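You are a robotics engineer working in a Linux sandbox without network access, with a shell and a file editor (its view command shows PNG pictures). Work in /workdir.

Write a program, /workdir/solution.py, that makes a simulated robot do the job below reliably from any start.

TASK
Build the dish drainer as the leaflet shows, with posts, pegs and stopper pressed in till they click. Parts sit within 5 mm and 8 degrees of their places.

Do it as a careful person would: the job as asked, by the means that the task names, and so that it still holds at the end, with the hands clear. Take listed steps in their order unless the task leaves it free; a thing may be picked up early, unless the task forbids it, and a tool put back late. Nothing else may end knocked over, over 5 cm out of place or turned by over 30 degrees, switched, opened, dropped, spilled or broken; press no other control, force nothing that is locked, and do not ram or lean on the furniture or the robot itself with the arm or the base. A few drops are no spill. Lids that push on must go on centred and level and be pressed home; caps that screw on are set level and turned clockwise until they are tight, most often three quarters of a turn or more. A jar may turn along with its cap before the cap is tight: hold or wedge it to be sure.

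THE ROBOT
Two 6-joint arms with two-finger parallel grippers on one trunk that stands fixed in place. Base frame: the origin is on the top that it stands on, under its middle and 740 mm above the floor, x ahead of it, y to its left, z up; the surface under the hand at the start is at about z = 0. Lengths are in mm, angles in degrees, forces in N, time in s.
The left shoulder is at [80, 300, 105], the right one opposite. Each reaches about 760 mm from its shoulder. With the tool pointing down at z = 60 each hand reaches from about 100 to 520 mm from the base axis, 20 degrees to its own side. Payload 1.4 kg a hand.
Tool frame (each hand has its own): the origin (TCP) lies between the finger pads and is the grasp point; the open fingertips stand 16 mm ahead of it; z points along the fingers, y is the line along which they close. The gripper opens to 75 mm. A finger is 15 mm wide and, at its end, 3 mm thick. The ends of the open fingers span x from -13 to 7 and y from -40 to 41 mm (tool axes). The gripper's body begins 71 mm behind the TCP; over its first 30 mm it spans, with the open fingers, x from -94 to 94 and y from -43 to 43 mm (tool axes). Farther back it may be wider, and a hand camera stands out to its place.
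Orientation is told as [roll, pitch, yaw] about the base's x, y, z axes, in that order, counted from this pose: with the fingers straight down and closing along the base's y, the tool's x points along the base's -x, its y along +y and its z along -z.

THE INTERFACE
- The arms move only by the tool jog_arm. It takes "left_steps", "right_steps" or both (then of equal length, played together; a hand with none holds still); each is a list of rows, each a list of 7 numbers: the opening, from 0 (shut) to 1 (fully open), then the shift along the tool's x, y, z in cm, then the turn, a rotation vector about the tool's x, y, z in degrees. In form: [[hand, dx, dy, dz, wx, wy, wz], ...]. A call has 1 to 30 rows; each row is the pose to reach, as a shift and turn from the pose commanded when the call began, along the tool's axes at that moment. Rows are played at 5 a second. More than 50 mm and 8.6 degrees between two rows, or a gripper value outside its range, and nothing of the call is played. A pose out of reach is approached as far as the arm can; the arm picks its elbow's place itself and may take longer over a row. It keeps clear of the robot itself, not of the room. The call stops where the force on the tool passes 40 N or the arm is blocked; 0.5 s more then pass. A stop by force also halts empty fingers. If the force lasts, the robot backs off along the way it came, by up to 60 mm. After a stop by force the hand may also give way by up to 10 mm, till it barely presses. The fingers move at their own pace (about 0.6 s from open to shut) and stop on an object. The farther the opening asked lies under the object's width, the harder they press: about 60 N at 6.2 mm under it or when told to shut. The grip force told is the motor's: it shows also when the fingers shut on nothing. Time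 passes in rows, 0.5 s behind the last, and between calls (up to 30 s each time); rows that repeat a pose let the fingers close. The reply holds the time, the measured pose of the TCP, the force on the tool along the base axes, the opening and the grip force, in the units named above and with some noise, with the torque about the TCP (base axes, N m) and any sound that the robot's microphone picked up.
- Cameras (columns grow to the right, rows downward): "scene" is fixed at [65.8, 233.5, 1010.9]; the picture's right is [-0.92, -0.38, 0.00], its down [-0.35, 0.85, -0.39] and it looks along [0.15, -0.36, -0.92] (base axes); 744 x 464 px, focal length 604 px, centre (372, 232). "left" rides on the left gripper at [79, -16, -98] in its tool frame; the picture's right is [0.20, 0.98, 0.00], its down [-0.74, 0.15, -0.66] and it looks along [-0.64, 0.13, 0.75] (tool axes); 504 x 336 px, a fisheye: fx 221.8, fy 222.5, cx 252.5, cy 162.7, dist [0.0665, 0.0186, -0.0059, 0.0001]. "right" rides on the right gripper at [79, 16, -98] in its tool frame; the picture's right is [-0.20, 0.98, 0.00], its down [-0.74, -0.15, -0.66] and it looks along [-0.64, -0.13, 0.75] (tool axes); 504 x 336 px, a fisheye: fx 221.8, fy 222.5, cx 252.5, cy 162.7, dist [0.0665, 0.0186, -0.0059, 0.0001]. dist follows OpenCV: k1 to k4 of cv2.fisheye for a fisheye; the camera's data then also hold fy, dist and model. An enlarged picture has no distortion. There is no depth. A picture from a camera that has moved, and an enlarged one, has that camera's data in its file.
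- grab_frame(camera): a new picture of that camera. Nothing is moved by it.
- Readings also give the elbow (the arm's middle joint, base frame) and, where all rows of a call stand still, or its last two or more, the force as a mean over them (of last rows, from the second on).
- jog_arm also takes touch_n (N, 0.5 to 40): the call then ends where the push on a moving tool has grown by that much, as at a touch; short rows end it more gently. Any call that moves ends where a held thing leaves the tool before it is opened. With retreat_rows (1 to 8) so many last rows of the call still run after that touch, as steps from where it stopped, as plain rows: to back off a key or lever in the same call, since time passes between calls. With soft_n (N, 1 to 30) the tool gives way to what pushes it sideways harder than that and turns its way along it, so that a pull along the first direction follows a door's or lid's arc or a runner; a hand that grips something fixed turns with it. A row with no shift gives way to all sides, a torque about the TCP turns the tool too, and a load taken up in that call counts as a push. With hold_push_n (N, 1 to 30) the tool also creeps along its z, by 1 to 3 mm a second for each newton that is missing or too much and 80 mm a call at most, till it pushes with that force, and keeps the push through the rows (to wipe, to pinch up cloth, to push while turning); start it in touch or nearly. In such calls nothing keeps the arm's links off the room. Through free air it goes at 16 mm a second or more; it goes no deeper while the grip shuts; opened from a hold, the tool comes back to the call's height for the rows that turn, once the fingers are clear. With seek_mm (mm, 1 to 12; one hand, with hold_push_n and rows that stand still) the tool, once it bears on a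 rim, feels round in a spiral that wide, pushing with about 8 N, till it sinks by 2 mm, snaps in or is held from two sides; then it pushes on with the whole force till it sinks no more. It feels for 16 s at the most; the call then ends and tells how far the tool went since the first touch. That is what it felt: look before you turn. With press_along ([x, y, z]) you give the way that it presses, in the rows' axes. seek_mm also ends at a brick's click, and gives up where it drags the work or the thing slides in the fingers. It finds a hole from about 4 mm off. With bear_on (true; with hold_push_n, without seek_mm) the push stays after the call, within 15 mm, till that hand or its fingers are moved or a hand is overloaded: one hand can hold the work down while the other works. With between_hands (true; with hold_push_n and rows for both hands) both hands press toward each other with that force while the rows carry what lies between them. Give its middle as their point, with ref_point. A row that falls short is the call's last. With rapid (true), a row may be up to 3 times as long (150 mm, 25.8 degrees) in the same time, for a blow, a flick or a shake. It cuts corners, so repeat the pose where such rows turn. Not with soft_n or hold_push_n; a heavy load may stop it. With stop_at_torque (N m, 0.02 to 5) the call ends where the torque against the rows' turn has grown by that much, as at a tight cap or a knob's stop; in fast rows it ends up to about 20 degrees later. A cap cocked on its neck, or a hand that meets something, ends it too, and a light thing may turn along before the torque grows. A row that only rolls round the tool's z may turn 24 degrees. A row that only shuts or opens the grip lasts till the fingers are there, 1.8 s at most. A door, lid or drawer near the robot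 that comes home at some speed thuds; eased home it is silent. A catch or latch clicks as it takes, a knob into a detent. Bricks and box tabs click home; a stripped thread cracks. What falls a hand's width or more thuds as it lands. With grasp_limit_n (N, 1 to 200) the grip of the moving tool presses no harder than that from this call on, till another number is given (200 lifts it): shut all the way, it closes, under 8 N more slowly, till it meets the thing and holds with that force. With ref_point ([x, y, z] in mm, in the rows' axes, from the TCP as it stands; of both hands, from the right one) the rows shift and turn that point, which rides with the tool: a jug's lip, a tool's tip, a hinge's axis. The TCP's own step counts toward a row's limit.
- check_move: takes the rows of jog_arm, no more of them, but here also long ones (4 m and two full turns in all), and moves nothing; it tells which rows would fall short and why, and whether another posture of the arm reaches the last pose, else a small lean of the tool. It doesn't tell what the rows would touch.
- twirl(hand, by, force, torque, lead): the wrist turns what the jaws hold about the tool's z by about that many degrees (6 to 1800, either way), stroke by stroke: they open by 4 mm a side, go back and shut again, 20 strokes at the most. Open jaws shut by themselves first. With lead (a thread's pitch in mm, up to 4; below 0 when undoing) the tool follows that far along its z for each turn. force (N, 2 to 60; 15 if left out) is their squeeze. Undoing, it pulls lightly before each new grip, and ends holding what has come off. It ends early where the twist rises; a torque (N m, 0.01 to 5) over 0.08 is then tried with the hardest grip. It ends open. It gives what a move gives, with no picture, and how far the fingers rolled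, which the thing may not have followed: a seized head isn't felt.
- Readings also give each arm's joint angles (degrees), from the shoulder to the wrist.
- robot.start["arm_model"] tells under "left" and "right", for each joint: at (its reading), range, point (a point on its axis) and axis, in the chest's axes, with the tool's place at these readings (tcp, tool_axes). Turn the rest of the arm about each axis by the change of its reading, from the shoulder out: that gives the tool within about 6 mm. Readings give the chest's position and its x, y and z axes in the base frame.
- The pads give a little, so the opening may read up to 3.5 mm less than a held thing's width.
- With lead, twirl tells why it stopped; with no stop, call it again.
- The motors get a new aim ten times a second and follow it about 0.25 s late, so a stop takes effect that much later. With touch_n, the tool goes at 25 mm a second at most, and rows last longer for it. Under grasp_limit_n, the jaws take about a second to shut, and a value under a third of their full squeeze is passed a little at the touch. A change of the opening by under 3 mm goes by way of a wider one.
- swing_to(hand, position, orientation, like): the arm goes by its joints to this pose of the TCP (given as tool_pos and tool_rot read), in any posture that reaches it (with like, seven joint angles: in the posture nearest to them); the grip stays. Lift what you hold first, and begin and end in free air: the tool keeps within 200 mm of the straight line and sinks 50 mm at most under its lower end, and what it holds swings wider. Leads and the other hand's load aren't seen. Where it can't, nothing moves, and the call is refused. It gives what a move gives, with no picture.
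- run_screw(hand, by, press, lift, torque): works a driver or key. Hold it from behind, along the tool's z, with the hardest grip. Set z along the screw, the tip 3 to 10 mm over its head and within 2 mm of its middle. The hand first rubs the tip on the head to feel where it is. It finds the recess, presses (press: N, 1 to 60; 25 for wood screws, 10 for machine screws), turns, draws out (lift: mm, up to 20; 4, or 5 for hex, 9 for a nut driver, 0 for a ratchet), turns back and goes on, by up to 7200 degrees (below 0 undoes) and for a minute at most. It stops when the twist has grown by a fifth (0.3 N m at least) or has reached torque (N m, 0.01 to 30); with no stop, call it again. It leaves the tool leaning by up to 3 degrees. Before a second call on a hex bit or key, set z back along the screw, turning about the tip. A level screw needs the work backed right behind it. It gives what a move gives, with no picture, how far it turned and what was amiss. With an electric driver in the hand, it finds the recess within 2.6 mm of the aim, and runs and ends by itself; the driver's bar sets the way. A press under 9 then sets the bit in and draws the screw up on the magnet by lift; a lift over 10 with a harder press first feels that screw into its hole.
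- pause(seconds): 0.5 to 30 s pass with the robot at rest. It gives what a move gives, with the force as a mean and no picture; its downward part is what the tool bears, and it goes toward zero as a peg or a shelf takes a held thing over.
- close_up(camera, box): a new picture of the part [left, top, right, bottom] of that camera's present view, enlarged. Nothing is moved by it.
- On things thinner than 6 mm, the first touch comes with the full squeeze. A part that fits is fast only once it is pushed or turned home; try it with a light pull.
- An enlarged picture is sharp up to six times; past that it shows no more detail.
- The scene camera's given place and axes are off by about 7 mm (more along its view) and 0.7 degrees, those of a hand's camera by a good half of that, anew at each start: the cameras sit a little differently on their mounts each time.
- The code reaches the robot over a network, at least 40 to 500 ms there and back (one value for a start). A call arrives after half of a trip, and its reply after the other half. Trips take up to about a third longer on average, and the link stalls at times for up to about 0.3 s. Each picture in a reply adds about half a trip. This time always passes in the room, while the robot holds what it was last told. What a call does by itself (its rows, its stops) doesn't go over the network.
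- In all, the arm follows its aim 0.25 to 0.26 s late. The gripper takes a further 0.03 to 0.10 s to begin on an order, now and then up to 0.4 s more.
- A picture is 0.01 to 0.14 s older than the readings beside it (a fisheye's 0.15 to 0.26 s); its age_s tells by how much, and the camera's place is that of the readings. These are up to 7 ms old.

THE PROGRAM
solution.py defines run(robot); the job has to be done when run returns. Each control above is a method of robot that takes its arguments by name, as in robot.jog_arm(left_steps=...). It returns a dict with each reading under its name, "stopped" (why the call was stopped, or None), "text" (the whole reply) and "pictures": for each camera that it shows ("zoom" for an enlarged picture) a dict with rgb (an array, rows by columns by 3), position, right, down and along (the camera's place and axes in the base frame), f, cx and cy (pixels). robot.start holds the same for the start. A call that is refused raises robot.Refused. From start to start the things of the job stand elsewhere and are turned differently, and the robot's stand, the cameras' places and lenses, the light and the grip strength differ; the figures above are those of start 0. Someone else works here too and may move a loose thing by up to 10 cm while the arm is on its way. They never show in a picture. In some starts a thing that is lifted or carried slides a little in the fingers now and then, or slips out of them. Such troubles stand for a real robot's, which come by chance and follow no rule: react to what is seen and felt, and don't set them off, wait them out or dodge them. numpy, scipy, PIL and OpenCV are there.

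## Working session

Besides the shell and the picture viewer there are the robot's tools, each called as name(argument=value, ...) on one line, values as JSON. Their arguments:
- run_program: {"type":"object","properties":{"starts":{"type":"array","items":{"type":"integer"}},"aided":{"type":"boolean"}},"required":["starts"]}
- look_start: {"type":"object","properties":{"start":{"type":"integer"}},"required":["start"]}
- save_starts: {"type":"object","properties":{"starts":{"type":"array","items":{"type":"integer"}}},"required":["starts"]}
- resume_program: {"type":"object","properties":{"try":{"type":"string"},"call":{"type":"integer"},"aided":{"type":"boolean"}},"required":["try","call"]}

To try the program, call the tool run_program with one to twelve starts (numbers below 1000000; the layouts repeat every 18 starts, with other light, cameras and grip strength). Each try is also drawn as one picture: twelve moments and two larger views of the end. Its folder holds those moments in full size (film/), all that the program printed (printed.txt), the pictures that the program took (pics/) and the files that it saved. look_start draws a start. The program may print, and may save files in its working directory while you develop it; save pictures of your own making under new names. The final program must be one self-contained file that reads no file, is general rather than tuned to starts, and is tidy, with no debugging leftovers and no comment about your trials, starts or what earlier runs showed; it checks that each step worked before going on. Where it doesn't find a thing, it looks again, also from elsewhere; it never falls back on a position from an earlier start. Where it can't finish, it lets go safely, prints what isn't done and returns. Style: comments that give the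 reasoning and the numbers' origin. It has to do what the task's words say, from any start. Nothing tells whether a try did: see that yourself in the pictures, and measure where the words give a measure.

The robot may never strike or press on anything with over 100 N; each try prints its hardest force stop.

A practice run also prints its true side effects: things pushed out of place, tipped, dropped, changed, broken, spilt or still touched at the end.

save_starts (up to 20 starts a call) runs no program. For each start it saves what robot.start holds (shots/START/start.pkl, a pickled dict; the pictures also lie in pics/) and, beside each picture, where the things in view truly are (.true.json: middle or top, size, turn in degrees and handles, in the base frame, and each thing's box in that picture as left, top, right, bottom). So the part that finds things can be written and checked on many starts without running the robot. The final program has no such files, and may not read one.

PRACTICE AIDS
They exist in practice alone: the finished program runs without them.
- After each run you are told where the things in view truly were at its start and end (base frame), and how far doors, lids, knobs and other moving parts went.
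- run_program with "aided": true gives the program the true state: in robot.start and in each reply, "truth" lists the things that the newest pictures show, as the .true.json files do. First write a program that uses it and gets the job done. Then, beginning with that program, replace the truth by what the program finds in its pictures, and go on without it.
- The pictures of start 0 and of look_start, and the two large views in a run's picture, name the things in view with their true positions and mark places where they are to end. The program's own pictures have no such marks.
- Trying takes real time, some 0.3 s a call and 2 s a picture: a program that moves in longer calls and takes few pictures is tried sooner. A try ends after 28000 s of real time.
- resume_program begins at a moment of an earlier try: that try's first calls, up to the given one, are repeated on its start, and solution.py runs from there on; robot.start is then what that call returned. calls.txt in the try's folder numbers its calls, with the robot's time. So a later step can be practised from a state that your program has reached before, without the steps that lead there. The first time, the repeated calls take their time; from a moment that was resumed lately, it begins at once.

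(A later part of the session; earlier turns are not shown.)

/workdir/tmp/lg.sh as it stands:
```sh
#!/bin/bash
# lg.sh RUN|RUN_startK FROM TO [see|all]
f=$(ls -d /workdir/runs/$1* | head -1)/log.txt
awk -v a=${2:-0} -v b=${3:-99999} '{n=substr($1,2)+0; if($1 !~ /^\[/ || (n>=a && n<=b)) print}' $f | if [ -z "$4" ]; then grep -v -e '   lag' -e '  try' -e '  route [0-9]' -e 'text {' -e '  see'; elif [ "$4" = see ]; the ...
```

View /workdir/tmp/a.png

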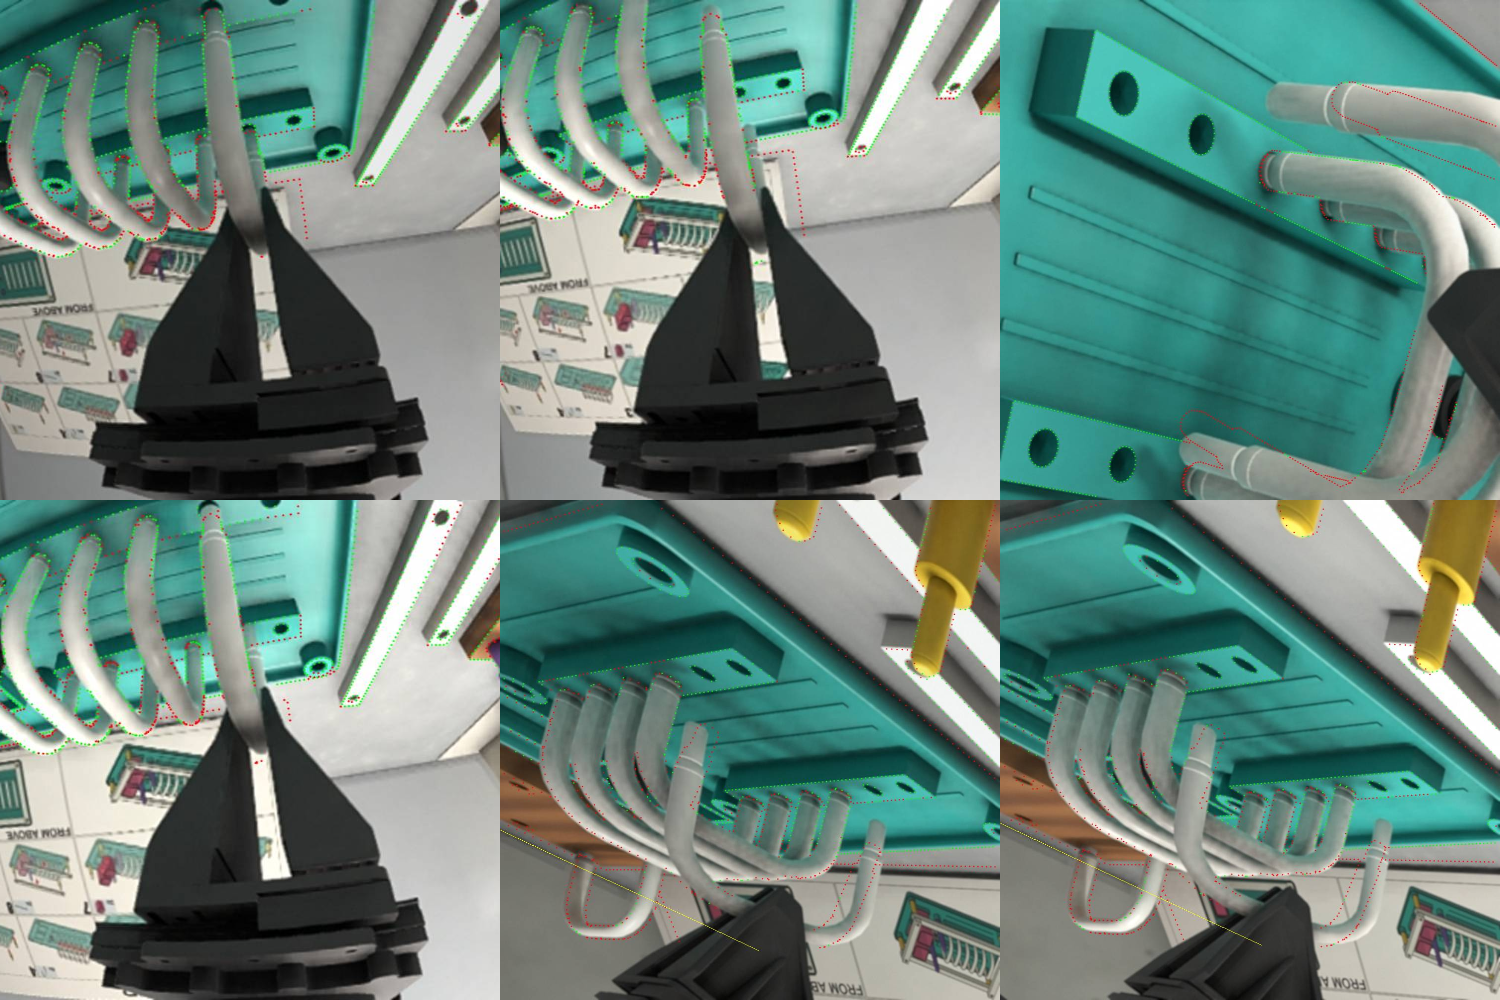

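```bash
cd /workdir; tmp/lg.sh 032_start49 112 172 all | cut -c1-260 | head -150
```

```text
[113 402]    lag [ 0.11  0.1  -0.14  0.41 -0.02 -0.01] [ 0. -1. -1.  1.  0.  0.] band [0.05 0.2  0.08 0.27 0.34 0.48] bias [-0.05 -0.05  0.03 -0.17 -0.05  0.02] [-1.5 -0.3 -1.8]
[114 406]   see right tray 0.79 469 [ 0.18 -0.57 -0.6  -0.13  0.   -0.03] [ 388.17 -306.9    -0.58] True
[114 406]   see right hoop 0.84 86 [-0.35  0.05  0.14  0.03  0.44  0.09] [ 381.67 -242.95    6.71] True
[114 406] MARK done 4 hoop
[115 409] PLAN hoop right 2.6 [ 0.  0. 74.] [ 0.    0.5  -0.87] [ 460.65 -552.52    6.9 ] [0.01 0.   1.  ] 18 
[116 410]  near 1.6 19.5
[116 410]   route 3 0 14.6 [14.63 19.48] [115.58 117.2 ] 131 False
[117 415]    lag [-0.06  0.31 -0.48  0.23  0.06 -0.05] [-1.  1. -1.  1.  1.  1.] band [0.05 0.17 0.11 0.35 0.34 0.48] bias [-0.05 -0.01 -0.02 -0.03 -0.05  0.02] [-1.7  0.3  1.2]
[118 417]   see right rack 0.87 343 [ 0.1   0.85  0.03 -0.14 -0.01  0.22] [ 406.48 -553.77    0.25] True
[118 417]   see right hoop 0.85 90 [ 0.16 -0.13  0.21 -0.02 -0.08  0.08] [ 460.59 -551.53    7.01] True
[118 418]  pre [-0.24 -0.38 -0.53 -0.03 -0.19 -0.18]
[119 421]    lag [ 0.05 -0.34  0.6  -0.56 -0.12 -0.03] [-1.  1.  1. -1. -1. -1.] band [0.06 0.24 0.21 0.4  0.35 0.47] bias [-0.07  0.1  -0.19  0.05 -0.03  0.  ] [-1.9  0.2  1.4]
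[119 421]  at [ 0.18  0.76 -0.37 -0.4  -0.1   0.11] [-1.9  0.2  1.4]
[120 422]  shut 8.7 [-0.03  0.53 -1.   -0.15 -0.    0.03] [-4.1  3.  -0.4]
[121 425]  put cost [1.03]
[121 425]  near 1.4 14.0
[121 425]   route 3 0 14.0 [15.82 14.  ] [109.11 107.84] 190 True
[123 435]    lag [-0.14  0.32 -0.57  0.13 -0.22 -0.22] [ 1. -1.  1. -1. -1. -1.] band [0.05 0.17 0.32 0.51 0.38 0.48] bias [-0.06 -0.02  0.01 -0.14 -0.07 -0.01] [3.  1.2 0.7]
[124 437]   see right tray 0.73 316 [ 0.63 -1.61 -0.8  -0.25  0.07  0.  ] [ 387.68 -307.58   -0.61] True
[124 438]   see right hoop 0.74 58 [ 0.92  0.5   0.14 -0.08 -0.87 -0.26] [ 377.57 -217.66   33.86] True
[124 438]  tips [[0.7, -0.9, 27.1], [0.1, -0.9, 27.1]] 0.89
[125 442]    lag [ 0.2   0.09 -0.06 -0.16  0.16  0.31] [ 1.  1.  1. -1.  1.  1.] band [0.03 0.1  0.21 0.48 0.42 0.52] bias [-0.1   0.09 -0.19 -0.1  -0.15 -0.09] [0.4 0.  4.2]
[125 442]  aim  [[0.5, -1.5, 17.5], [0.8, -1.5, 17.8]]
[126 444]   see right tray 0.77 332 [-0.97 -0.17 -0.11 -0.12 -0.03  0.1 ] [ 387.72 -307.07   -0.6 ] True
[126 445]  tips [[1.2, -1.5, 17.3], [1.3, -1.5, 17.5]] 0.87
[127 448]    lag [-0.15 -0.13  0.15  0.07 -0.08 -0.07] [ 1.  1.  1. -1.  1.  1.] band [0.07 0.12 0.19 0.52 0.45 0.59] bias [-0.04  0.13 -0.21 -0.16 -0.09  0.02] [ 0.5 -0.6  2.4]
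[127 448]  aim  [[-1.0, 0.5, 18.1], [-0.9, 0.5, 18.0]]
[128 450]   see right tray 0.76 316 [-0.04 -0.1  -0.08 -0.05  0.01 -0.  ] [ 387.74 -307.06   -0.6 ] True
[128 451]  tips [[-0.9, 0.4, 17.7], [-0.8, 0.4, 17.6]] 0.87
[129 454]   text {'touch_n': 12} | stopped in row 6 (right hand): the force on the tool changed by as much as was asked; the commanded pose now lies on the row's line, as far along as the tool got
[130 455]  sunk [[-0.9, 3.8, 18.1], [-0.9, 3.8, 16.8]] [ 0.1 -0.6  0. ]
[131 459]   text {'hold_push_n': 5, 'press_along': [0.5200004791975513, -0.0032981806411241364, 0.8541596007999768]} | 
[131 459]  pushed [[-1.9, 6.2, 17.2], [-1.7, 6.2, 14.8]] [-2.  -2.  13.7] False
[131 459]  in [[-1.9, 6.2, 17.2], [-1.7, 6.2, 14.8]] [-2.  -2.  13.7] False
[133 463]    lag [ 0.16 -0.04  0.08  0.21  0.08  0.08] [ 0. -1. -1.  1.  0.  0.] band [0.04 0.1  0.22 0.5  0.44 0.57] bias [-0.09  0.08 -0.16 -0.13 -0.12 -0.01] [-1.5 -0.5 -2.8]
[134 465]   see right tray 0.74 282 [ 0.34 -0.98 -0.26 -0.13 -0.01 -0.03] [ 387.29 -307.41   -0.61] True
[134 465]   WIDER hoop 0.61 46
[134 465]   see right hoop 0.76 68 [ 4.76  4.29  1.98  8.82 -2.13 -4.1 ] [ 391.98 -218.04   46.29] True
[134 466]  tips [[5.2, 12.8, 47.4], [-0.4, 14.5, 31.8]] 1.01
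[134 466]   route 1 0 29.7 [40.   29.71] [264.38 190.58] 264 False
[135 472]    lag [-0.36 -0.19  0.24  0.07  0.03 -0.75] [-1.  1.  1. -1. -1.  1.] band [0.09 0.21 0.23 0.48 0.47 0.6 ] bias [ 0.04  0.02 -0.11 -0.14  0.03 -0.04] [-0.7  0.8  1.8]
[136 475]   see left tray 0.77 265 [-1.69  3.24  1.14  0.16 -0.06  0.23] [ 387.69 -307.27   -0.55] True
[136 475]   see left holder 0.77 214 [-0.86 -0.51 -0.44 -0.06  0.08 -0.03] [313.37   6.42   0.03] True
[136 475]   see left long rail 0.98 40 [ 0.12  0.26 -0.16 -0.01  0.01 -0.03] [ 216.67 -447.83   -0.04] True
[136 475]   see left long rail 0.9 26 [ 0.07  0.36 -0.17 -0.01 -0.02 -0.01] [ 104.95 -516.77    0.07] True
[136 475]   see left short rail 1.0 95 [-0.04 -0.31 -0.29 -0.   -0.03  0.05] [356.21 -54.31  -0.01] True
[136 475]   see left short rail 1.0 64 [-0.03 -0.26 -0.27 -0.   -0.04  0.05] [ 430.7  -108.38   -0.19] True
[137 478]   see left tray 0.94 455 [ 0.62 -0.39 -0.63 -0.25  0.07 -0.21] [ 388.47 -308.04   -0.36] True
[137 478]   see left hoop 0.22 58 [-0.08  0.99 -1.09  0.01 -0.1   0.08] [ 393.46 -218.96   47.38] False
[137 478]  aside [[5.3, 12.7, 48.2], [-0.1, 14.4, 32.5]] 1.01 True
[137 478]  put cost [0.89]
[137 478]  near 0.7 14.0
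[137 479]   route 1 0 29.5 [29.55 40.  ] [191.5  264.55] 265 False
[138 484]   route 1 0 14.0 [14.89 14.  ] [118.53 106.04] 119 True
[139 487]    lag [ 0.1  -0.12  0.18 -0.08  0.2  -0.14] [-1.  1. -1.  1. -1. -1.] band [0.04 0.11 0.21 0.54 0.44 0.57] bias [-0.09  0.06 -0.13 -0.06 -0.12 -0.01] [-3.9 -1.  -1.7]
[140 489]   see right tray 0.78 346 [0.32 0.76 0.17 0.11 0.07 0.04] [ 388.48 -308.1    -0.39] True
[141 493]    lag [ 0.05  0.31  1.1  -0.97  0.14  0.04] [ 1.  1.  1. -1.  1.  1.] band [0.03 0.08 0.17 0.53 0.4  0.6 ] bias [-0.05  0.02 -0.07 -0.09 -0.05 -0.05] [-3.9 -3.4 20.7]
[141 493]  aim  [[-0.6, 1.0, 24.3], [-0.5, 1.0, 23.9]]
[142 494]   see right tray 0.77 347 [-0.79 -0.35 -1.5  -0.22 -0.01  0.19] [ 388.5  -308.15   -0.42] True
[142 495]  tips [[0.1, 1.5, 25.5], [0.1, 1.5, 24.8]] 0.99
[143 498]    lag [ 0.14  0.54  0.94 -0.54  0.32  0.17] [ 1.  1.  1. -1.  1.  1.] band [0.03 0.08 0.17 0.53 0.4  0.6 ] bias [-0.05  0.02 -0.07 -0.09 -0.05 -0.05] [-4.5 -1.5 19.8]
[143 498]  aim  [[-0.9, 2.4, 25.2], [-0.6, 2.4, 24.1]]
[144 501]   see right tray 0.78 340 [ 0.23  0.06 -0.61 -0.07 -0.06  0.  ] [ 388.5  -308.16   -0.44] True
[144 502]  tips [[-1.1, 2.4, 25.7], [-0.9, 2.4, 24.5]] 0.99
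[145 505]    lag [-0.01  0.84  0.52 -0.49  0.13 -0.16] [ 1.  1.  1. -1.  1.  1.] band [0.03 0.08 0.17 0.53 0.4  0.6 ] bias [-0.05  0.02 -0.07 -0.09 -0.05 -0.05] [-5.  -1.9 19.9]
[145 505]  aim  [[-1.0, 0.7, 24.6], [-1.1, 0.7, 23.7]]
[146 508]   see right tray 0.78 341 [-0.14 -0.   -0.94 -0.17 -0.01  0.  ] [ 388.51 -308.15   -0.46] True
[146 508]  tips [[-0.8, 0.8, 25.5], [-0.9, 0.8, 24.4]] 0.99
[147 512]   text {'touch_n': 12} | stopped in row 11 (right hand): the force on the tool changed by as much as was asked; the commanded pose now lies on the row's line, as far along as the tool got
[148 514]  sunk [[-1.1, 5.0, 28.1], [-1.4, 5.0, 25.5]] [ 0.  -0.8  3.7]
[149 517]   text {'hold_push_n': 5, 'press_along': [0.38861670559647715, -0.04846601569423019, 0.92012395983045]} | 
[149 517]  pushed [[-1.2, 5.4, 28.2], [-1.5, 5.5, 25.3]] [0.1 0.3 4.7] False
[150 544]   text {'hold_push_n': 8, 'press_along': [0.38860851891936327, -0.04847336857727583, 0.92012703012251], 'seek_mm': 5} | the right tool went since the first touch: [-1.2, -4.0, -2.8]
[150 544]  sought [[0.2, 6.4, 26.5], [0.7, 6.8, 18.8]] [3.7 0.9 5.8] False
[150 544]  in [[0.2, 6.4, 26.5], [0.7, 6.8, 18.8]] [3.7 0.9 5.8] False
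[152 548]    lag [ 0.08 -0.1  -0.15  0.21 -0.02 -0.06] [ 0. -1. -1.  1.  0.  0.] band [0.03 0.08 0.17 0.53 0.4  0.6 ] bias [-0.05  0.02 -0.07 -0.09 -0.05 -0.05] [ 0.5 -0.3 -2. ]
[153 551]   see right tray 0.8 315 [-0.5   0.52  1.15  0.22 -0.04  0.02] [ 388.   -307.63   -0.4 ] True
[153 551]   see right hoop 0.73 68 [-0.05 -0.38 -0.01 -0.03  0.24 -0.21] [ 386.2  -216.27   48.32] True
[153 552]  tips [[-0.5, 6.8, 45.3], [-0.2, 7.2, 37.4]] 0.74
[154 554]   see left tray 0.23 57 [-1.86 -1.92 -5.26 -0.42  0.31  0.04] [ 388.   -307.63   -0.4 ] False
[154 554]   see left holder 0.51 80 [-4.12  4.02 -7.18  0.55  0.89  0.15] [313.33   6.28   0.02] True
[154 554]   see left rack 0.58 56 [ 0.04  0.11 -0.13  0.01 -0.01  0.01] [ 406.27 -554.7     0.27] True
[154 554]   see left short rail 0.86 18 [ 0.06 -0.08 -0.21  0.01 -0.02  0.01] [356.02 -54.05  -0.01] True
[154 554]   see left short rail 1.0 36 [ 0.05 -0.03 -0.16  0.01 -0.01 -0.  ] [ 430.51 -108.03   -0.18] True
[155 557]   see left tray 0.69 307 [-0.36 -0.59 -0.44  0.03  0.08 -0.21] [ 387.73 -306.92   -0.56] True
[155 557]   see left hoop 0.13 15 [ 0.02  0.   -0.26 -0.12 -0.01 -0.01] [ 385.97 -215.65   48.22] False
[155 558]  aside [[-0.4, 6.8, 45.3], [-0.1, 7.2, 37.4]] 0.73 True
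[156 562]    lag [-0.05  0.86  0.5  -0.75  0.   -0.03] [ 1.  1.  1. -1.  1.  1.] band [0.03 0.1  0.2  0.57 0.4  0.6 ] bias [-0.05 -0.01 -0.12 -0.01 -0.05 -0.05] [-3.2 -1.9 18.3]
[156 562]  aim  [[-0.5, -0.4, 24.8], [-0.4, -0.4, 24.1]]
[157 564]   see right tray 0.8 353 [-0.04  0.75 -1.12 -0.13  0.05  0.03] [ 388.14 -306.97   -0.66] True
[157 564]  tips [[-0.5, -0.9, 25.5], [-0.4, -0.8, 24.6]] 0.72
[158 568]    lag [ 0.15  0.63  0.99 -0.75  0.21  0.19] [ 1.  1.  1. -1.  1.  1.] band [0.03 0.1  0.2  0.57 0.4  0.6 ] bias [-0.05 -0.01 -0.12 -0.01 -0.05 -0.05] [-3.6 -1.5 18.4]
[158 568]  aim  [[-0.6, 1.8, 25.7], [-0.3, 1.8, 24.7]]
[159 570]   see right tray 0.78 341 [ 0.12  0.26 -0.2  -0.04 -0.08  0.04] [ 388.22 -306.93   -0.67] True
[159 570]  tips [[-0.8, 1.7, 25.6], [-0.7, 1.7, 24.7]] 0.71
[160 574]    lag [ 0.16  0.71  0.82 -0.74  0.08 -0.02] [ 1.  1.  1. -1.  1.  1.] band [0.03 0.1  0.2  0.57 0.4  0.6 ] bias [-0.05 -0.01 -0.12 -0.01 -0.05 -0.05] [-4.5 -2.5 19. ]
[160 574]  aim  [[0.0, 1.0, 25.2], [-0.1, 1.0, 24.4]]
[161 576]   see right tray 0.78 346 [-0.36  0.47 -0.31 -0.05 -0.    0.05] [ 388.3  -306.85   -0.68] True
[161 576]  tips [[0.2, 0.9, 25.6], [0.1, 0.9, 24.7]] 0.71
[162 581]   text {'touch_n': 12} | stopped in row 11 (right hand): the force on the tool changed by as much as was asked; the commanded pose now lies on the row's line, as far along as the tool got
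[163 582]  sunk [[-0.2, 4.5, 27.4], [-0.3, 4.5, 24.8]] [ 0.5 -0.7  5.5]
[164 584]   text {'hold_push_n': 5, 'press_along': [0.39501735515570957, -0.04198382954057632, 0.9177138155127098]} | 
[164 584]  pushed [[-0.2, 5.1, 27.6], [-0.4, 5.2, 24.6]] [ 0.6 -0.2  6.4] False
[165 611]   text {'hold_push_n': 8, 'press_along': [0.39497040012593193, -0.04198383838282525, 0.917734024834541], 'seek_mm': 5} | the right tool went since the first touch: [1.4, -4.2, -2.1]
[165 611]  sought [[2.4, 8.5, 26.6], [2.5, 8.8, 20.0]] [3.5 0.8 4.6] False
[165 611]  in [[2.4, 8.5, 26.6], [2.5, 8.8, 20.0]] [3.5 0.8 4.6] False
[167 614]    lag [ 0.08  0.05 -0.04  0.04 -0.03 -0.05] [ 0. -1. -1.  1.  0.  0.] band [0.03 0.1  0.2  0.57 0.4  0.6 ] bias [-0.05 -0.01 -0.12 -0.01 -0.05 -0.05] [ 0.1 -0.8 -1.3]
[168 617]   see right tray 0.8 317 [ 0.41  0.98  1.32  0.24 -0.01 -0.14] [ 388.2  -307.13   -0.6 ] True
[168 617]   see right hoop 0.75 67 [ 0.01 -0.06 -0.19  0.1   0.07 -0.09] [ 387.82 -216.49   49.05] True
[168 617]  tips [[0.4, 8.0, 45.6], [0.6, 8.2, 38.9]] 0.76
[169 620]   see left tray 0.45 109 [-0.74  1.88  0.16  0.02  0.03  0.08] [ 388.2  -307.13   -0.6 ] False
[169 620]   see left holder 0.52 79 [ 0.42  0.51 -0.16 -0.01  0.01  0.08] [313.24   6.52   0.04] True
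[169 620]   see left rack 0.58 59 [ 0.57  0.16  0.23 -0.02 -0.02  0.04] [ 406.95 -554.08    0.39] True
[169 620]   see left short rail 0.81 17 [ 0.01  0.02  0.01  0.   -0.   -0.  ] [355.86 -53.79   0.  ] True
[169 620]   see left short rail 0.97 35 [-0.03  0.02  0.07  0.01  0.02 -0.01] [ 430.34 -107.71   -0.18] True
[170 623]   see left tray 0.72 312 [-0.47  0.69 -0.25 -0.05  0.04  0.05] [ 388.52 -306.78   -0.67] True
[170 623]   see left hoop 0.17 19 [ 0.06  0.22 -0.82 -0.04 -0.04  0.  ] [ 388.02 -216.24   49.08] False
[170 623]  aside [[0.4, 7.8, 45.7], [0.7, 8.1, 39.0]] 0.74 True
[171 627]    lag [ 0.28  0.77  0.6  -0.74  0.29  0.25] [ 1.  1.  1. -1.  1.  1.] band [0.03 0.09 0.21 0.58 0.4  0.6 ] bias [-0.05  0.01 -0.13  0.   -0.05 -0.05] [-3.6 -1.8 18.4]
[171 627]  aim  [[0.8, 0.1, 24.9], [0.9, 0.1, 24.1]]
[172 629]   see right tray 0.78 348 [ 0.22  0.24 -0.81 -0.1  -0.    0.01] [ 388.76 -306.91   -0.73] True
[172 629]  tips [[0.5, -0.3, 25.3], [0.6, -0.3, 24.4]] 0.73
```

```bash
cd /workdir; cat src/j_job.py
```

```text
# ---------------------------------------------------------------- setting a part in

class Insertion:
    """Brings the part that a hand holds over its seat, aims by eye, and lowers it."""

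    def __init__(self, job, hand, seat):
        self.job, self.hand, self.seat = job, hand, seat
        self.arm, self.part, self.tray = hand.arm, hand.arm.held, job.world.tray
        self.kind, self.depth = self.part.kind, DEPTH[self.part.kind]
        self.helper = None  # the other hand, once its camera watches too
        self.clicks = hand.clicks

    def clicked(self):
        return self.hand.clicks > self.clicks

    def at(self, height):
        """The tool's pose with the part that high above its seat."""
        return raised(self.tray.pose() @ self.seat, height) @ inv(self.part.relative())

    def misses(self):
        """Where each of the part's feet or holes is, seen from its place."""
        return apply(inv(self.tray.pose() @ self.seat) @ self.part.pose(), TIPS[self.kind]) - TIPS[self.kind]

    def height(self):
        return self.misses()[:, 2].max()

    def doubt(self):
        """By how many mm the sideways misses are unsure."""
        belief, tray, part = self.job.world.belief, self.tray, self.part
        _, J = belief.slope(lambda x: inv(tray.pose(x)) @ part.pose(x), np.union1d(tray.own, part.unknowns()), belief.x)
        return max(math.sqrt(np.trace(moved_to(J @ belief.P @ J.T, pose(-tip))[:2, :2])) for tip in TIPS[self.kind])

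    def watched(self):
        """The points for a second camera: a part's foot, or a rail's ends, the one far from its own camera first."""
        tips = apply(self.part.pose(), TIPS[self.kind])
        if self.kind not in RAILS:
            return [tips.mean(0)]
        return sorted(tips, key=lambda tip: -np.linalg.norm(tip - self.arm.camera.pose()[:3, 3]))

    def hover(self):
        hand = self.hand
        hand.grasp = hand.grasp.moved(inv(self.part.relative()))
        costs, turns = rate_putting(self.job.world, self.arm, self.part, self.seat, [hand.grasp], ease=3.0)
        log(' put cost', costs)  # dbg
        if not np.isfinite(costs[0]):
            raise Trouble('no room to set in the ' + self.kind)
        self.seat = self.seat @ turns[0]
        self.job.draw_near(hand, lambda: self.at(self.depth + HOVER), self.tray)

    def measure(self, shot, load=True, close=False):
        """Measures the tray and, with `load`, the held part."""
        job, tray = self.job, self.tray
        pins = [post for post in job.world.all('post') if post.home and self.kind in RAILS]
        own = shot.arm is self.arm
        fit = job.observe(shot, tray, None if close else STRAYED, pins, 0.4 if own else 0.5)
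        if own and fit.denies():
            tray.lose()
            raise Trouble('the tray has been moved')
        if load:
            job.observe(shot, self.part, in_hand(SLID, self.part) if own else None, least=0.4 if own else 0.55)
        show(job, shot)  # dbg

    def measure_above(self):
        """A rail's ends stick out from under the hand, so the scene camera's close-ups can show them."""
        scene = self.job.look('scene')
        for point in self.watched():
            if scene.shows(point + ring(14, 0, 8)).mean() > 0.6:
                self.measure(self.job.zoom(scene, point, 60), close=True)
        log(' above', np.round(self.misses(), 1).tolist(), round(self.doubt(), 2))  # dbg

    def measure_aside(self):
        """One camera is unsure along its line of sight; the other hand's looks across that line."""
        job, other, point = self.job, self.job.other(self.hand), self.watched()[0]
        if self.helper:
            shot = job.look(other.name)
        else:
            own = self.arm.camera.pose()[:3, 3]
            shot = job.view(point, 280.0, [other], own) or job.view(point, 420.0, [other], own)
        if shot:
            self.helper = other
            job.correct(shot)
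            if self.kind in RAILS:
                self.measure(shot)
            self.measure(job.zoom(shot, point, 55), close=True)
        log(' aside', np.round(self.misses(), 1).tolist(), round(self.doubt(), 2), bool(shot))  # dbg

    def aim(self):
        """Comes down to just over the rim till the camera finds it well within the catch; tells whether it may go in."""
        for turn in range(4):
            # A rail's far end may hang lower than it seems and drag on its pin, so each try stays higher.
            clear = self.depth + 4 + (2 + 2 * turn) * (self.kind in RAILS)
            self.hand.approach(self.at(clear + HOVER - 4), self.at(clear))
            log(' aim ', np.round(self.misses(), 1).tolist())  # dbg
            # So near the dark hole, the part's own outline is misleading.
            self.measure(self.job.look(self.hand.name), load=False)
            log(' tips', np.round(self.misses(), 1).tolist(), round(self.doubt(), 2))  # dbg
            miss = np.linalg.norm(self.misses()[:, :2], axis=1).max() / CATCH[self.kind]
            if miss < 0.6 + 0.1 * turn:
                break
        return miss < 2

    def press(self, feel):
        """Pushes a plug, a hoop or a cup in; tells whether it is home."""
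        hand, plugged = self.hand, self.kind in PLUGGED

        def home():
            return self.clicked() if plugged else self.height() < 4

        def on_rim():
            return not home() and self.height() > 9

        hand.sink(self.height() - (self.depth - 3))
        log(' sunk', np.round(self.misses(), 1).tolist(), hand.force())  # dbg
        hand.push(5, 9)  # lightly at first: a hard push on the rim bends the wrist aside and drags the tray
        log(' pushed', np.round(self.misses(), 1).tolist(), hand.force(), home())  # dbg
        if self.kind == 'cup' and not home():  # it hangs on a corner; a wider search would twist it in the fingers
            hand.push(6, 10, seek_mm=2)
            log(' sought', np.round(self.misses(), 1).tolist(), hand.force(), home())  # dbg
        elif feel and on_rim():
            hand.push(8, 10, seek_mm=5)
            log(' sought', np.round(self.misses(), 1).tolist(), hand.force(), home())  # dbg
        for force in (20, 28, 30) if plugged else (8, 12):
            if not home() and not on_rim():
                hand.push(force, 5)
        return home()

    def thread(self):
        """Lowers a rail onto its two pins; tells whether both went in.

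        An end that rests on its pin makes too little force to be felt, so the cameras check.
        """
        self.hand.sink(self.misses()[:, 2].mean() - (self.depth - 12))
        self.arm.set_slack([0.3, 0.3, 0.3, 1.2, 1.2, 1.0])
        self.measure(self.job.look(self.hand.name))
        self.measure_above()
        if self.helper:
            self.measure(self.job.look(self.helper.name))
        misses = self.misses()
        log(' half', np.round(misses, 1).tolist(), self.hand.force())  # dbg
        self.arm.set_slack(Arm.SLACK)
        entered = misses[:, 2].max() < self.depth - 6 and np.abs(misses[:, :2]).max() < 5
        if entered and misses[:, 2].min() > EARLY[self.kind] + 1:
            self.hand.sink(misses[:, 2].min() - EARLY[self.kind])
        return entered

    def back_out(self):
        """Lifts the part for another try; tells whether it came free. A plug that doesn't is fast, click or no click."""
        self.hand.anchor()
        height = self.depth + HOVER - min(self.misses()[:, 2].min(), self.depth - 6)
        return self.job.lift(self.hand, height, doubtful=self.kind in PLUGGED and self.height() < 6)

    def release(self):
        job, hand, part = self.job, self.hand, self.part
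        back = hand.grasp.moved(inv(part.relative())).back
        proven = self.kind in PLUGGED and self.clicked()
        hand.let_go()
        part.put(self.tray, self.seat, CLICKED if self.kind in PLUGGED else IN_HOLE[self.kind])
        part.home = True
        if self.kind not in RAILS:
            hand.anchor()
        hand.line(self.arm.pose() @ pose((0, 0, -back)), rest=0 if proven else 4)
        self.tray.loosen(NUDGED)
        if not proven:
            shot = job.look(hand.name)
            job.observe(shot, self.tray, STRAYED, least=0.4)
            job.verify(shot, part)
            show(job, shot)  # dbg

    def run(self):
        hand, part = self.hand, self.part
        self.hover()
        for attempt in range(4):
            self.tray.loosen(NUDGED)
            part.loosen(in_hand(0.3 * GRIPPED, part))
            self.measure(self.job.look(hand.name))
            log(' tips', np.round(self.misses(), 1).tolist(), round(self.doubt(), 2))  # dbg
            if self.kind in RAILS:
                self.measure_above()
            if attempt or self.doubt() > max(0.6 * CATCH[self.kind], 0.95):
                self.measure_aside()
            shift, turn = gap(hand.grasp.G, inv(part.relative()))
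            if shift > 8 or turn > 6:  # it has slid, so the hand needs another posture
                self.hover()
                self.measure(self.job.look(hand.name), load=False)
            home = self.aim() and (self.thread() if self.kind in RAILS else self.press(feel=attempt > 0))
            log(' in', np.round(self.misses(), 1).tolist(), hand.force(), home)  # dbg
            if home or not self.back_out():
                return self.release()
        raise Trouble('the %s does not go in' % self.kind)


# ---------------------------------------------------------------- the job

class Job(Lookout):
    def loaded(self):
        return next((hand for hand in self.hands.values() if hand.arm.held), None)

    def verify(self, shot, part):
        if self.observe(shot, part, least=0.4).denies():
            part.lose()
            raise Trouble('the %s is not in its seat' % part.kind)

    def lift(self, hand, height, doubtful, rest=4):
        """Raises the held part; tells whether it came free. If the tray comes along, both are set down again."""
        there, tray = hand.arm.pose(), self.world.tray
        hand.line(raised(there, height), rest=4 if doubtful else rest)
        if doubtful and self.observe_loose(self.look(hand.name), tray, 0.4).denies():
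            log(' STUCK')  # dbg
            hand.line(there, rest=0)
            tray.loosen(3 * NUDGED)
            return False
        return True

    def sight(self, hand, part):
        """Measures a part that stands in front of the hand, and what it stands in."""
        shot, board = self.look(hand.name), part.parent
        if isinstance(board, Arm):
            self.correct(shot)
            part.loosen(spread(2.5, 1.0))  # the two arms' errors don't cancel
            self.observe(shot, part, spread(7, 4))
            if part.kind == 'stopper':  # too little of it shows beside the giver's fingers
                shot = self.zoom(shot, part.middle(part.pose()), 45)
                self.observe(shot, part)
            show(self, shot)  # dbg
            return
        if board:
            board.loosen(NUDGED)
            if self.observe_loose(shot, board, 0.4).denies():
                board.lose()
                raise Trouble('the %s has been moved' % board.kind)
            fit = self.observe(shot, part)
        else:
            self.correct(shot, but=part)
            part.loosen(level(NUDGED, part.pose()))
            fit = self.observe_loose(shot, part)
        self.review(shot, [part, board], 300)
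        show(self, shot)  # dbg
        if not fit.shows():
            part.lose()
        if self.missing():
            raise Trouble('not where it was: ' + ', '.join(t.kind for t in self.missing()))

    def take(self, plan):
        """Picks a part up, or takes it over from the other hand."""
        part, grasp, arm, back, at = plan.part, plan.grasp, plan.arm, plan.back, plan.at
        hand, giver, opening = self.hands[arm.name], self.loaded(), plan.opening(self.world)
        log('PLAN', part.kind, arm.name, round(plan.cost, 1), grasp.G[:3, 3], grasp.G[:3, 2], part.pose()[:3, 3], part.pose()[:3, 2], round(opening - grasp.width), 'HANDOVER' if giver else '')  # dbg
        if giver:
            self.go(giver, plan.giving)
            shot = self.look(giver.name)
            self.correct(shot)
            self.observe(shot, part, in_hand(SLID, part), least=0.4)
            show(self, shot)  # dbg
        hand.fingers(opening)
        self.draw_near(hand, lambda: at(back), part)
        for _ in range(3):
            self.sight(hand, part)
            log(' pre', twist(arm.pose(), at(back)) * [1, 1, 1, 57, 57, 57])  # dbg
            shift, turn = gap(arm.pose(), at(back))
            if shift < 7 and turn < 3:
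                break
            hand.line(at(back))
        for turn in range(3):
            hand.approach(at(back - 2), at(), 3.5)  # slowly, since the joints trail their aims unequally
            off = twist(arm.pose(), at())
            log(' at', off * [1, 1, 1, 57, 57, 57], hand.force())  # dbg
            if np.abs(off[:3] / [2.5 if part.kind in PLUGGED else 4.5, 1.8, 2.0]).max() < 1 + 0.3 * turn:
                break
        height, on_tray = lift_of(part), part.astray and (np.abs((inv(self.world.tray.pose()) @ part.pose())[:2, 3]) < 170).all()
        hand.fingers(0.0)
        off = twist(arm.pose(), at())
        log(' shut', arm.opening, off * [1, 1, 1, 57, 57, 57], hand.force())  # dbg
        if not max(grasp.width - 5, 0.6) < arm.opening < grasp.width + 3:  # the pads give by up to 3.5 mm
            hand.fingers(max(opening, min(arm.opening + 8, 75)))
            hand.line(at(back), rest=0)
            if not giver:
                part.lose()
            raise Trouble('the fingers missed the ' + part.kind)
        # The pads centre and square what they grip; only a hoop can swing round its tube.
        held = nudged(np.eye(4), off * [1, 0, 1, part.kind == 'hoop', 1, 0]) @ inv(grasp.G)
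        part.put(arm, held, 0.0)
        part.loosen(in_hand(GRIPPED + 0.15 * SLID * bool(giver or part.astray), part))
        arm.held, hand.grasp = part, grasp
        if giver:
            giver.let_go()
            giver.line(giver.arm.pose() @ pose((0, 0, -giver.grasp.back - 20)), rest=0)
        elif not self.lift(hand, height, on_tray, rest=0):
            hand.let_go()
            part.lose()
            raise Trouble('the %s is caught in the tray' % part.kind)

    def choose(self, kind, seat, tried):
        """A plan for one of the parts of that kind: a stray one first, else the first of a row."""
        world = self.world
        parts = [p for p in world.all(kind) if p.known and not p.home]
        loose = [p for p in parts if p.parent in (None, world.tray)]
        if world.occupant(world.tray, seat):  # it has to come out and be pressed in properly
            parts = loose = [world.occupant(world.tray, seat)]
        rows = [([p], 0, 0.0) for p in parts if p not in loose]
        for group, handovers, ease in [(loose, 0, 0.0), (loose, 2, 0.0), *rows, (parts, 2, 0.0), (parts, 2, 3.0), (parts, 2, 7.0)]:
            plans = [plan_picking(world, p, seat, handovers, ease, tried) for p in group]
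            if any(plans):
                plan = min(filter(None, plans), key=lambda option: option.cost)
                tried.append((plan.arm, plan.grasp))
                return plan
        raise DeadEnd('no way to take the ' + kind)

    def regrasp(self, seat, tried):
        """Stands the held part on the table or passes it from hand to hand, till it is held so that it can be set in."""
        stood = False
        for _ in range(4):
            hand = self.loaded()
            arm, part = hand.arm, hand.arm.held
            held = hand.grasp.moved(inv(part.relative()))
            if np.isfinite(rate_putting(self.world, arm, part, seat, [held], ease=3.0)[0][0]):
                return
            if not stood and self.set_down(standing=True):
                stood, plan = True, self.choose(part.kind, seat, tried)
            else:
                plan = plan_handover(self.world, arm, held, seat)
            if plan is None:
                raise Trouble('no way to hand over the ' + part.kind)
            self.take(plan)

    def set_down(self, standing):
        """Leaves the held part on an empty piece of the table; tells whether there was a way to."""
        hand = self.loaded()
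        arm, part = hand.arm, hand.arm.held
        if standing and part.kind not in STEADY or plan_unloading(self.world, arm, standing) is None:
            return False
        shot = self.look(hand.name)
        self.observe(shot, part, in_hand(SLID, part), least=0.4)
        T = plan_unloading(self.world, arm, standing)
        if T is None:
            return False
        log('SET DOWN', standing, T[:3, 3], T[:3, 2])  # dbg
        self.go(hand, angles(arm.base, raised(T, 50)))
        self.correct(self.look(hand.name))
        hand.approach(raised(T, 25), T)
        there, back = part.pose(), hand.grasp.moved(inv(part.relative())).back
        hand.let_go()
        if standing:
            part.put(None, flat(*there[:2, 3], yaw_of(there)), 4 * NUDGED)
        else:
            part.lose()
        hand.line(arm.pose() @ pose((0, 0, -back)), rest=0)
        return True

    def unload(self):
        if self.loaded() and not (self.set_down(standing=True) or self.set_down(standing=False)):
            raise Trouble('no room to put down the ' + self.loaded().arm.held.kind)

    def mount(self, kind, seat):
        """Gets a part of that kind into that seat, and starts over from what it sees whenever a step fails."""
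        tried, troubles, failures = [], [], 0  # failures counts those with the part in the hand
        for attempt in range(7):
            try:
                if attempt:
                    for hand in self.hands.values():
                        hand.withdraw()
                if failures >= 2:
                    self.unload()
                shot = self.look('scene')
                self.review(shot)
                show(self, shot)  # dbg
                if self.missing():
                    for hand in self.hands.values():
                        hand.rise(190)
                    self.look_round(self.overview())
                if self.loaded() and self.loaded().arm.held.kind != kind:
                    self.unload()
                    continue
                if self.world.done(seat) or not self.world.tray.known:
                    return
                if not self.loaded():
                    self.take(self.choose(kind, seat, tried))
                self.regrasp(seat, tried)
                return Insertion(self, self.loaded(), seat).run()
            except Trouble as why:
                print('%s: %s' % (kind, why))
                log('TROUBLE', why); mark(self, 'trouble')  # dbg
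                failures = failures + 1 if self.loaded() else 0
                troubles.append(str(why))
                if isinstance(why, DeadEnd) or troubles.count(str(why)) == 4:
                    return

    def inspect(self):
        """Looks whether the parts that sit loosely are still in their seats; in case of doubt, also from another side."""
        world, eye = self.world, None
        doubted = [part for part in world.standing_in(world.tray) if part.kind not in PLUGGED]
        for _ in range(2):
            shot = self.view(apply(world.tray.pose(), (0, 0, 50)), 340.0, unlike=eye)
            if not shot or not self.observe_loose(shot, world.tray, 0.4).shows(0.4):
                return
            fits = [self.observe(shot, part, least=0.4) for part in doubted]
            show(self, shot)  # dbg
            doubted = [part for part, fit in zip(doubted, fits) if (fit.denies() if eye is None else not fit.shows(0.4))]
            if not doubted:
                return
            eye = shot.pose()[:3, 3]
        for part in doubted:
            part.lose()

    def open_seats(self):
        return [(kind, seat) for kind, seat in SEATS if not self.world.done(seat)]

    def build(self):
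        """The leaflet's steps in their order; then once more for what the inspection finds amiss."""
        carriers = {'long rail': ['post'], 'short rail': ['post', 'long rail']}
        for _ in range(2):
            for thing in self.world.things:
                thing.given_up &= thing is self.world.leaflet
            for kind, seat in self.open_seats():
                if self.world.tray.given_up:
                    raise Trouble('there is no tray')
                if not any(other in carriers.get(kind, []) for other, _ in self.open_seats()):
                    self.mount(kind, seat)
                    mark(self, 'done %d %s' % ([s is seat or gap(s, seat)[0] < 1 for _, s in SEATS].index(True), kind))  # dbg
            if self.world.tray.known:
                self.inspect()
            if not self.open_seats():
                break

    def finish(self):
        """Leaves the hands empty, drawn in and well above the work."""
        if self.loaded():
            self.loaded().withdraw()
            self.unload()
        for hand in self.hands.values():
            hand.rise(190)
        for hand in self.hands.values():
            self.park(hand, 10 * hand.arm.side)


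def run(robot):
    job = Job(robot)
    for step in (job.survey, job.build, job.finish):
        try:
            step()
        except Trouble as why:
            print('Stopped:', why)
    undone = [kind for kind, _ in job.open_seats()]
    print('Not mounted: ' + ', '.join(undone) if undone else 'The dish drainer is built.')
```

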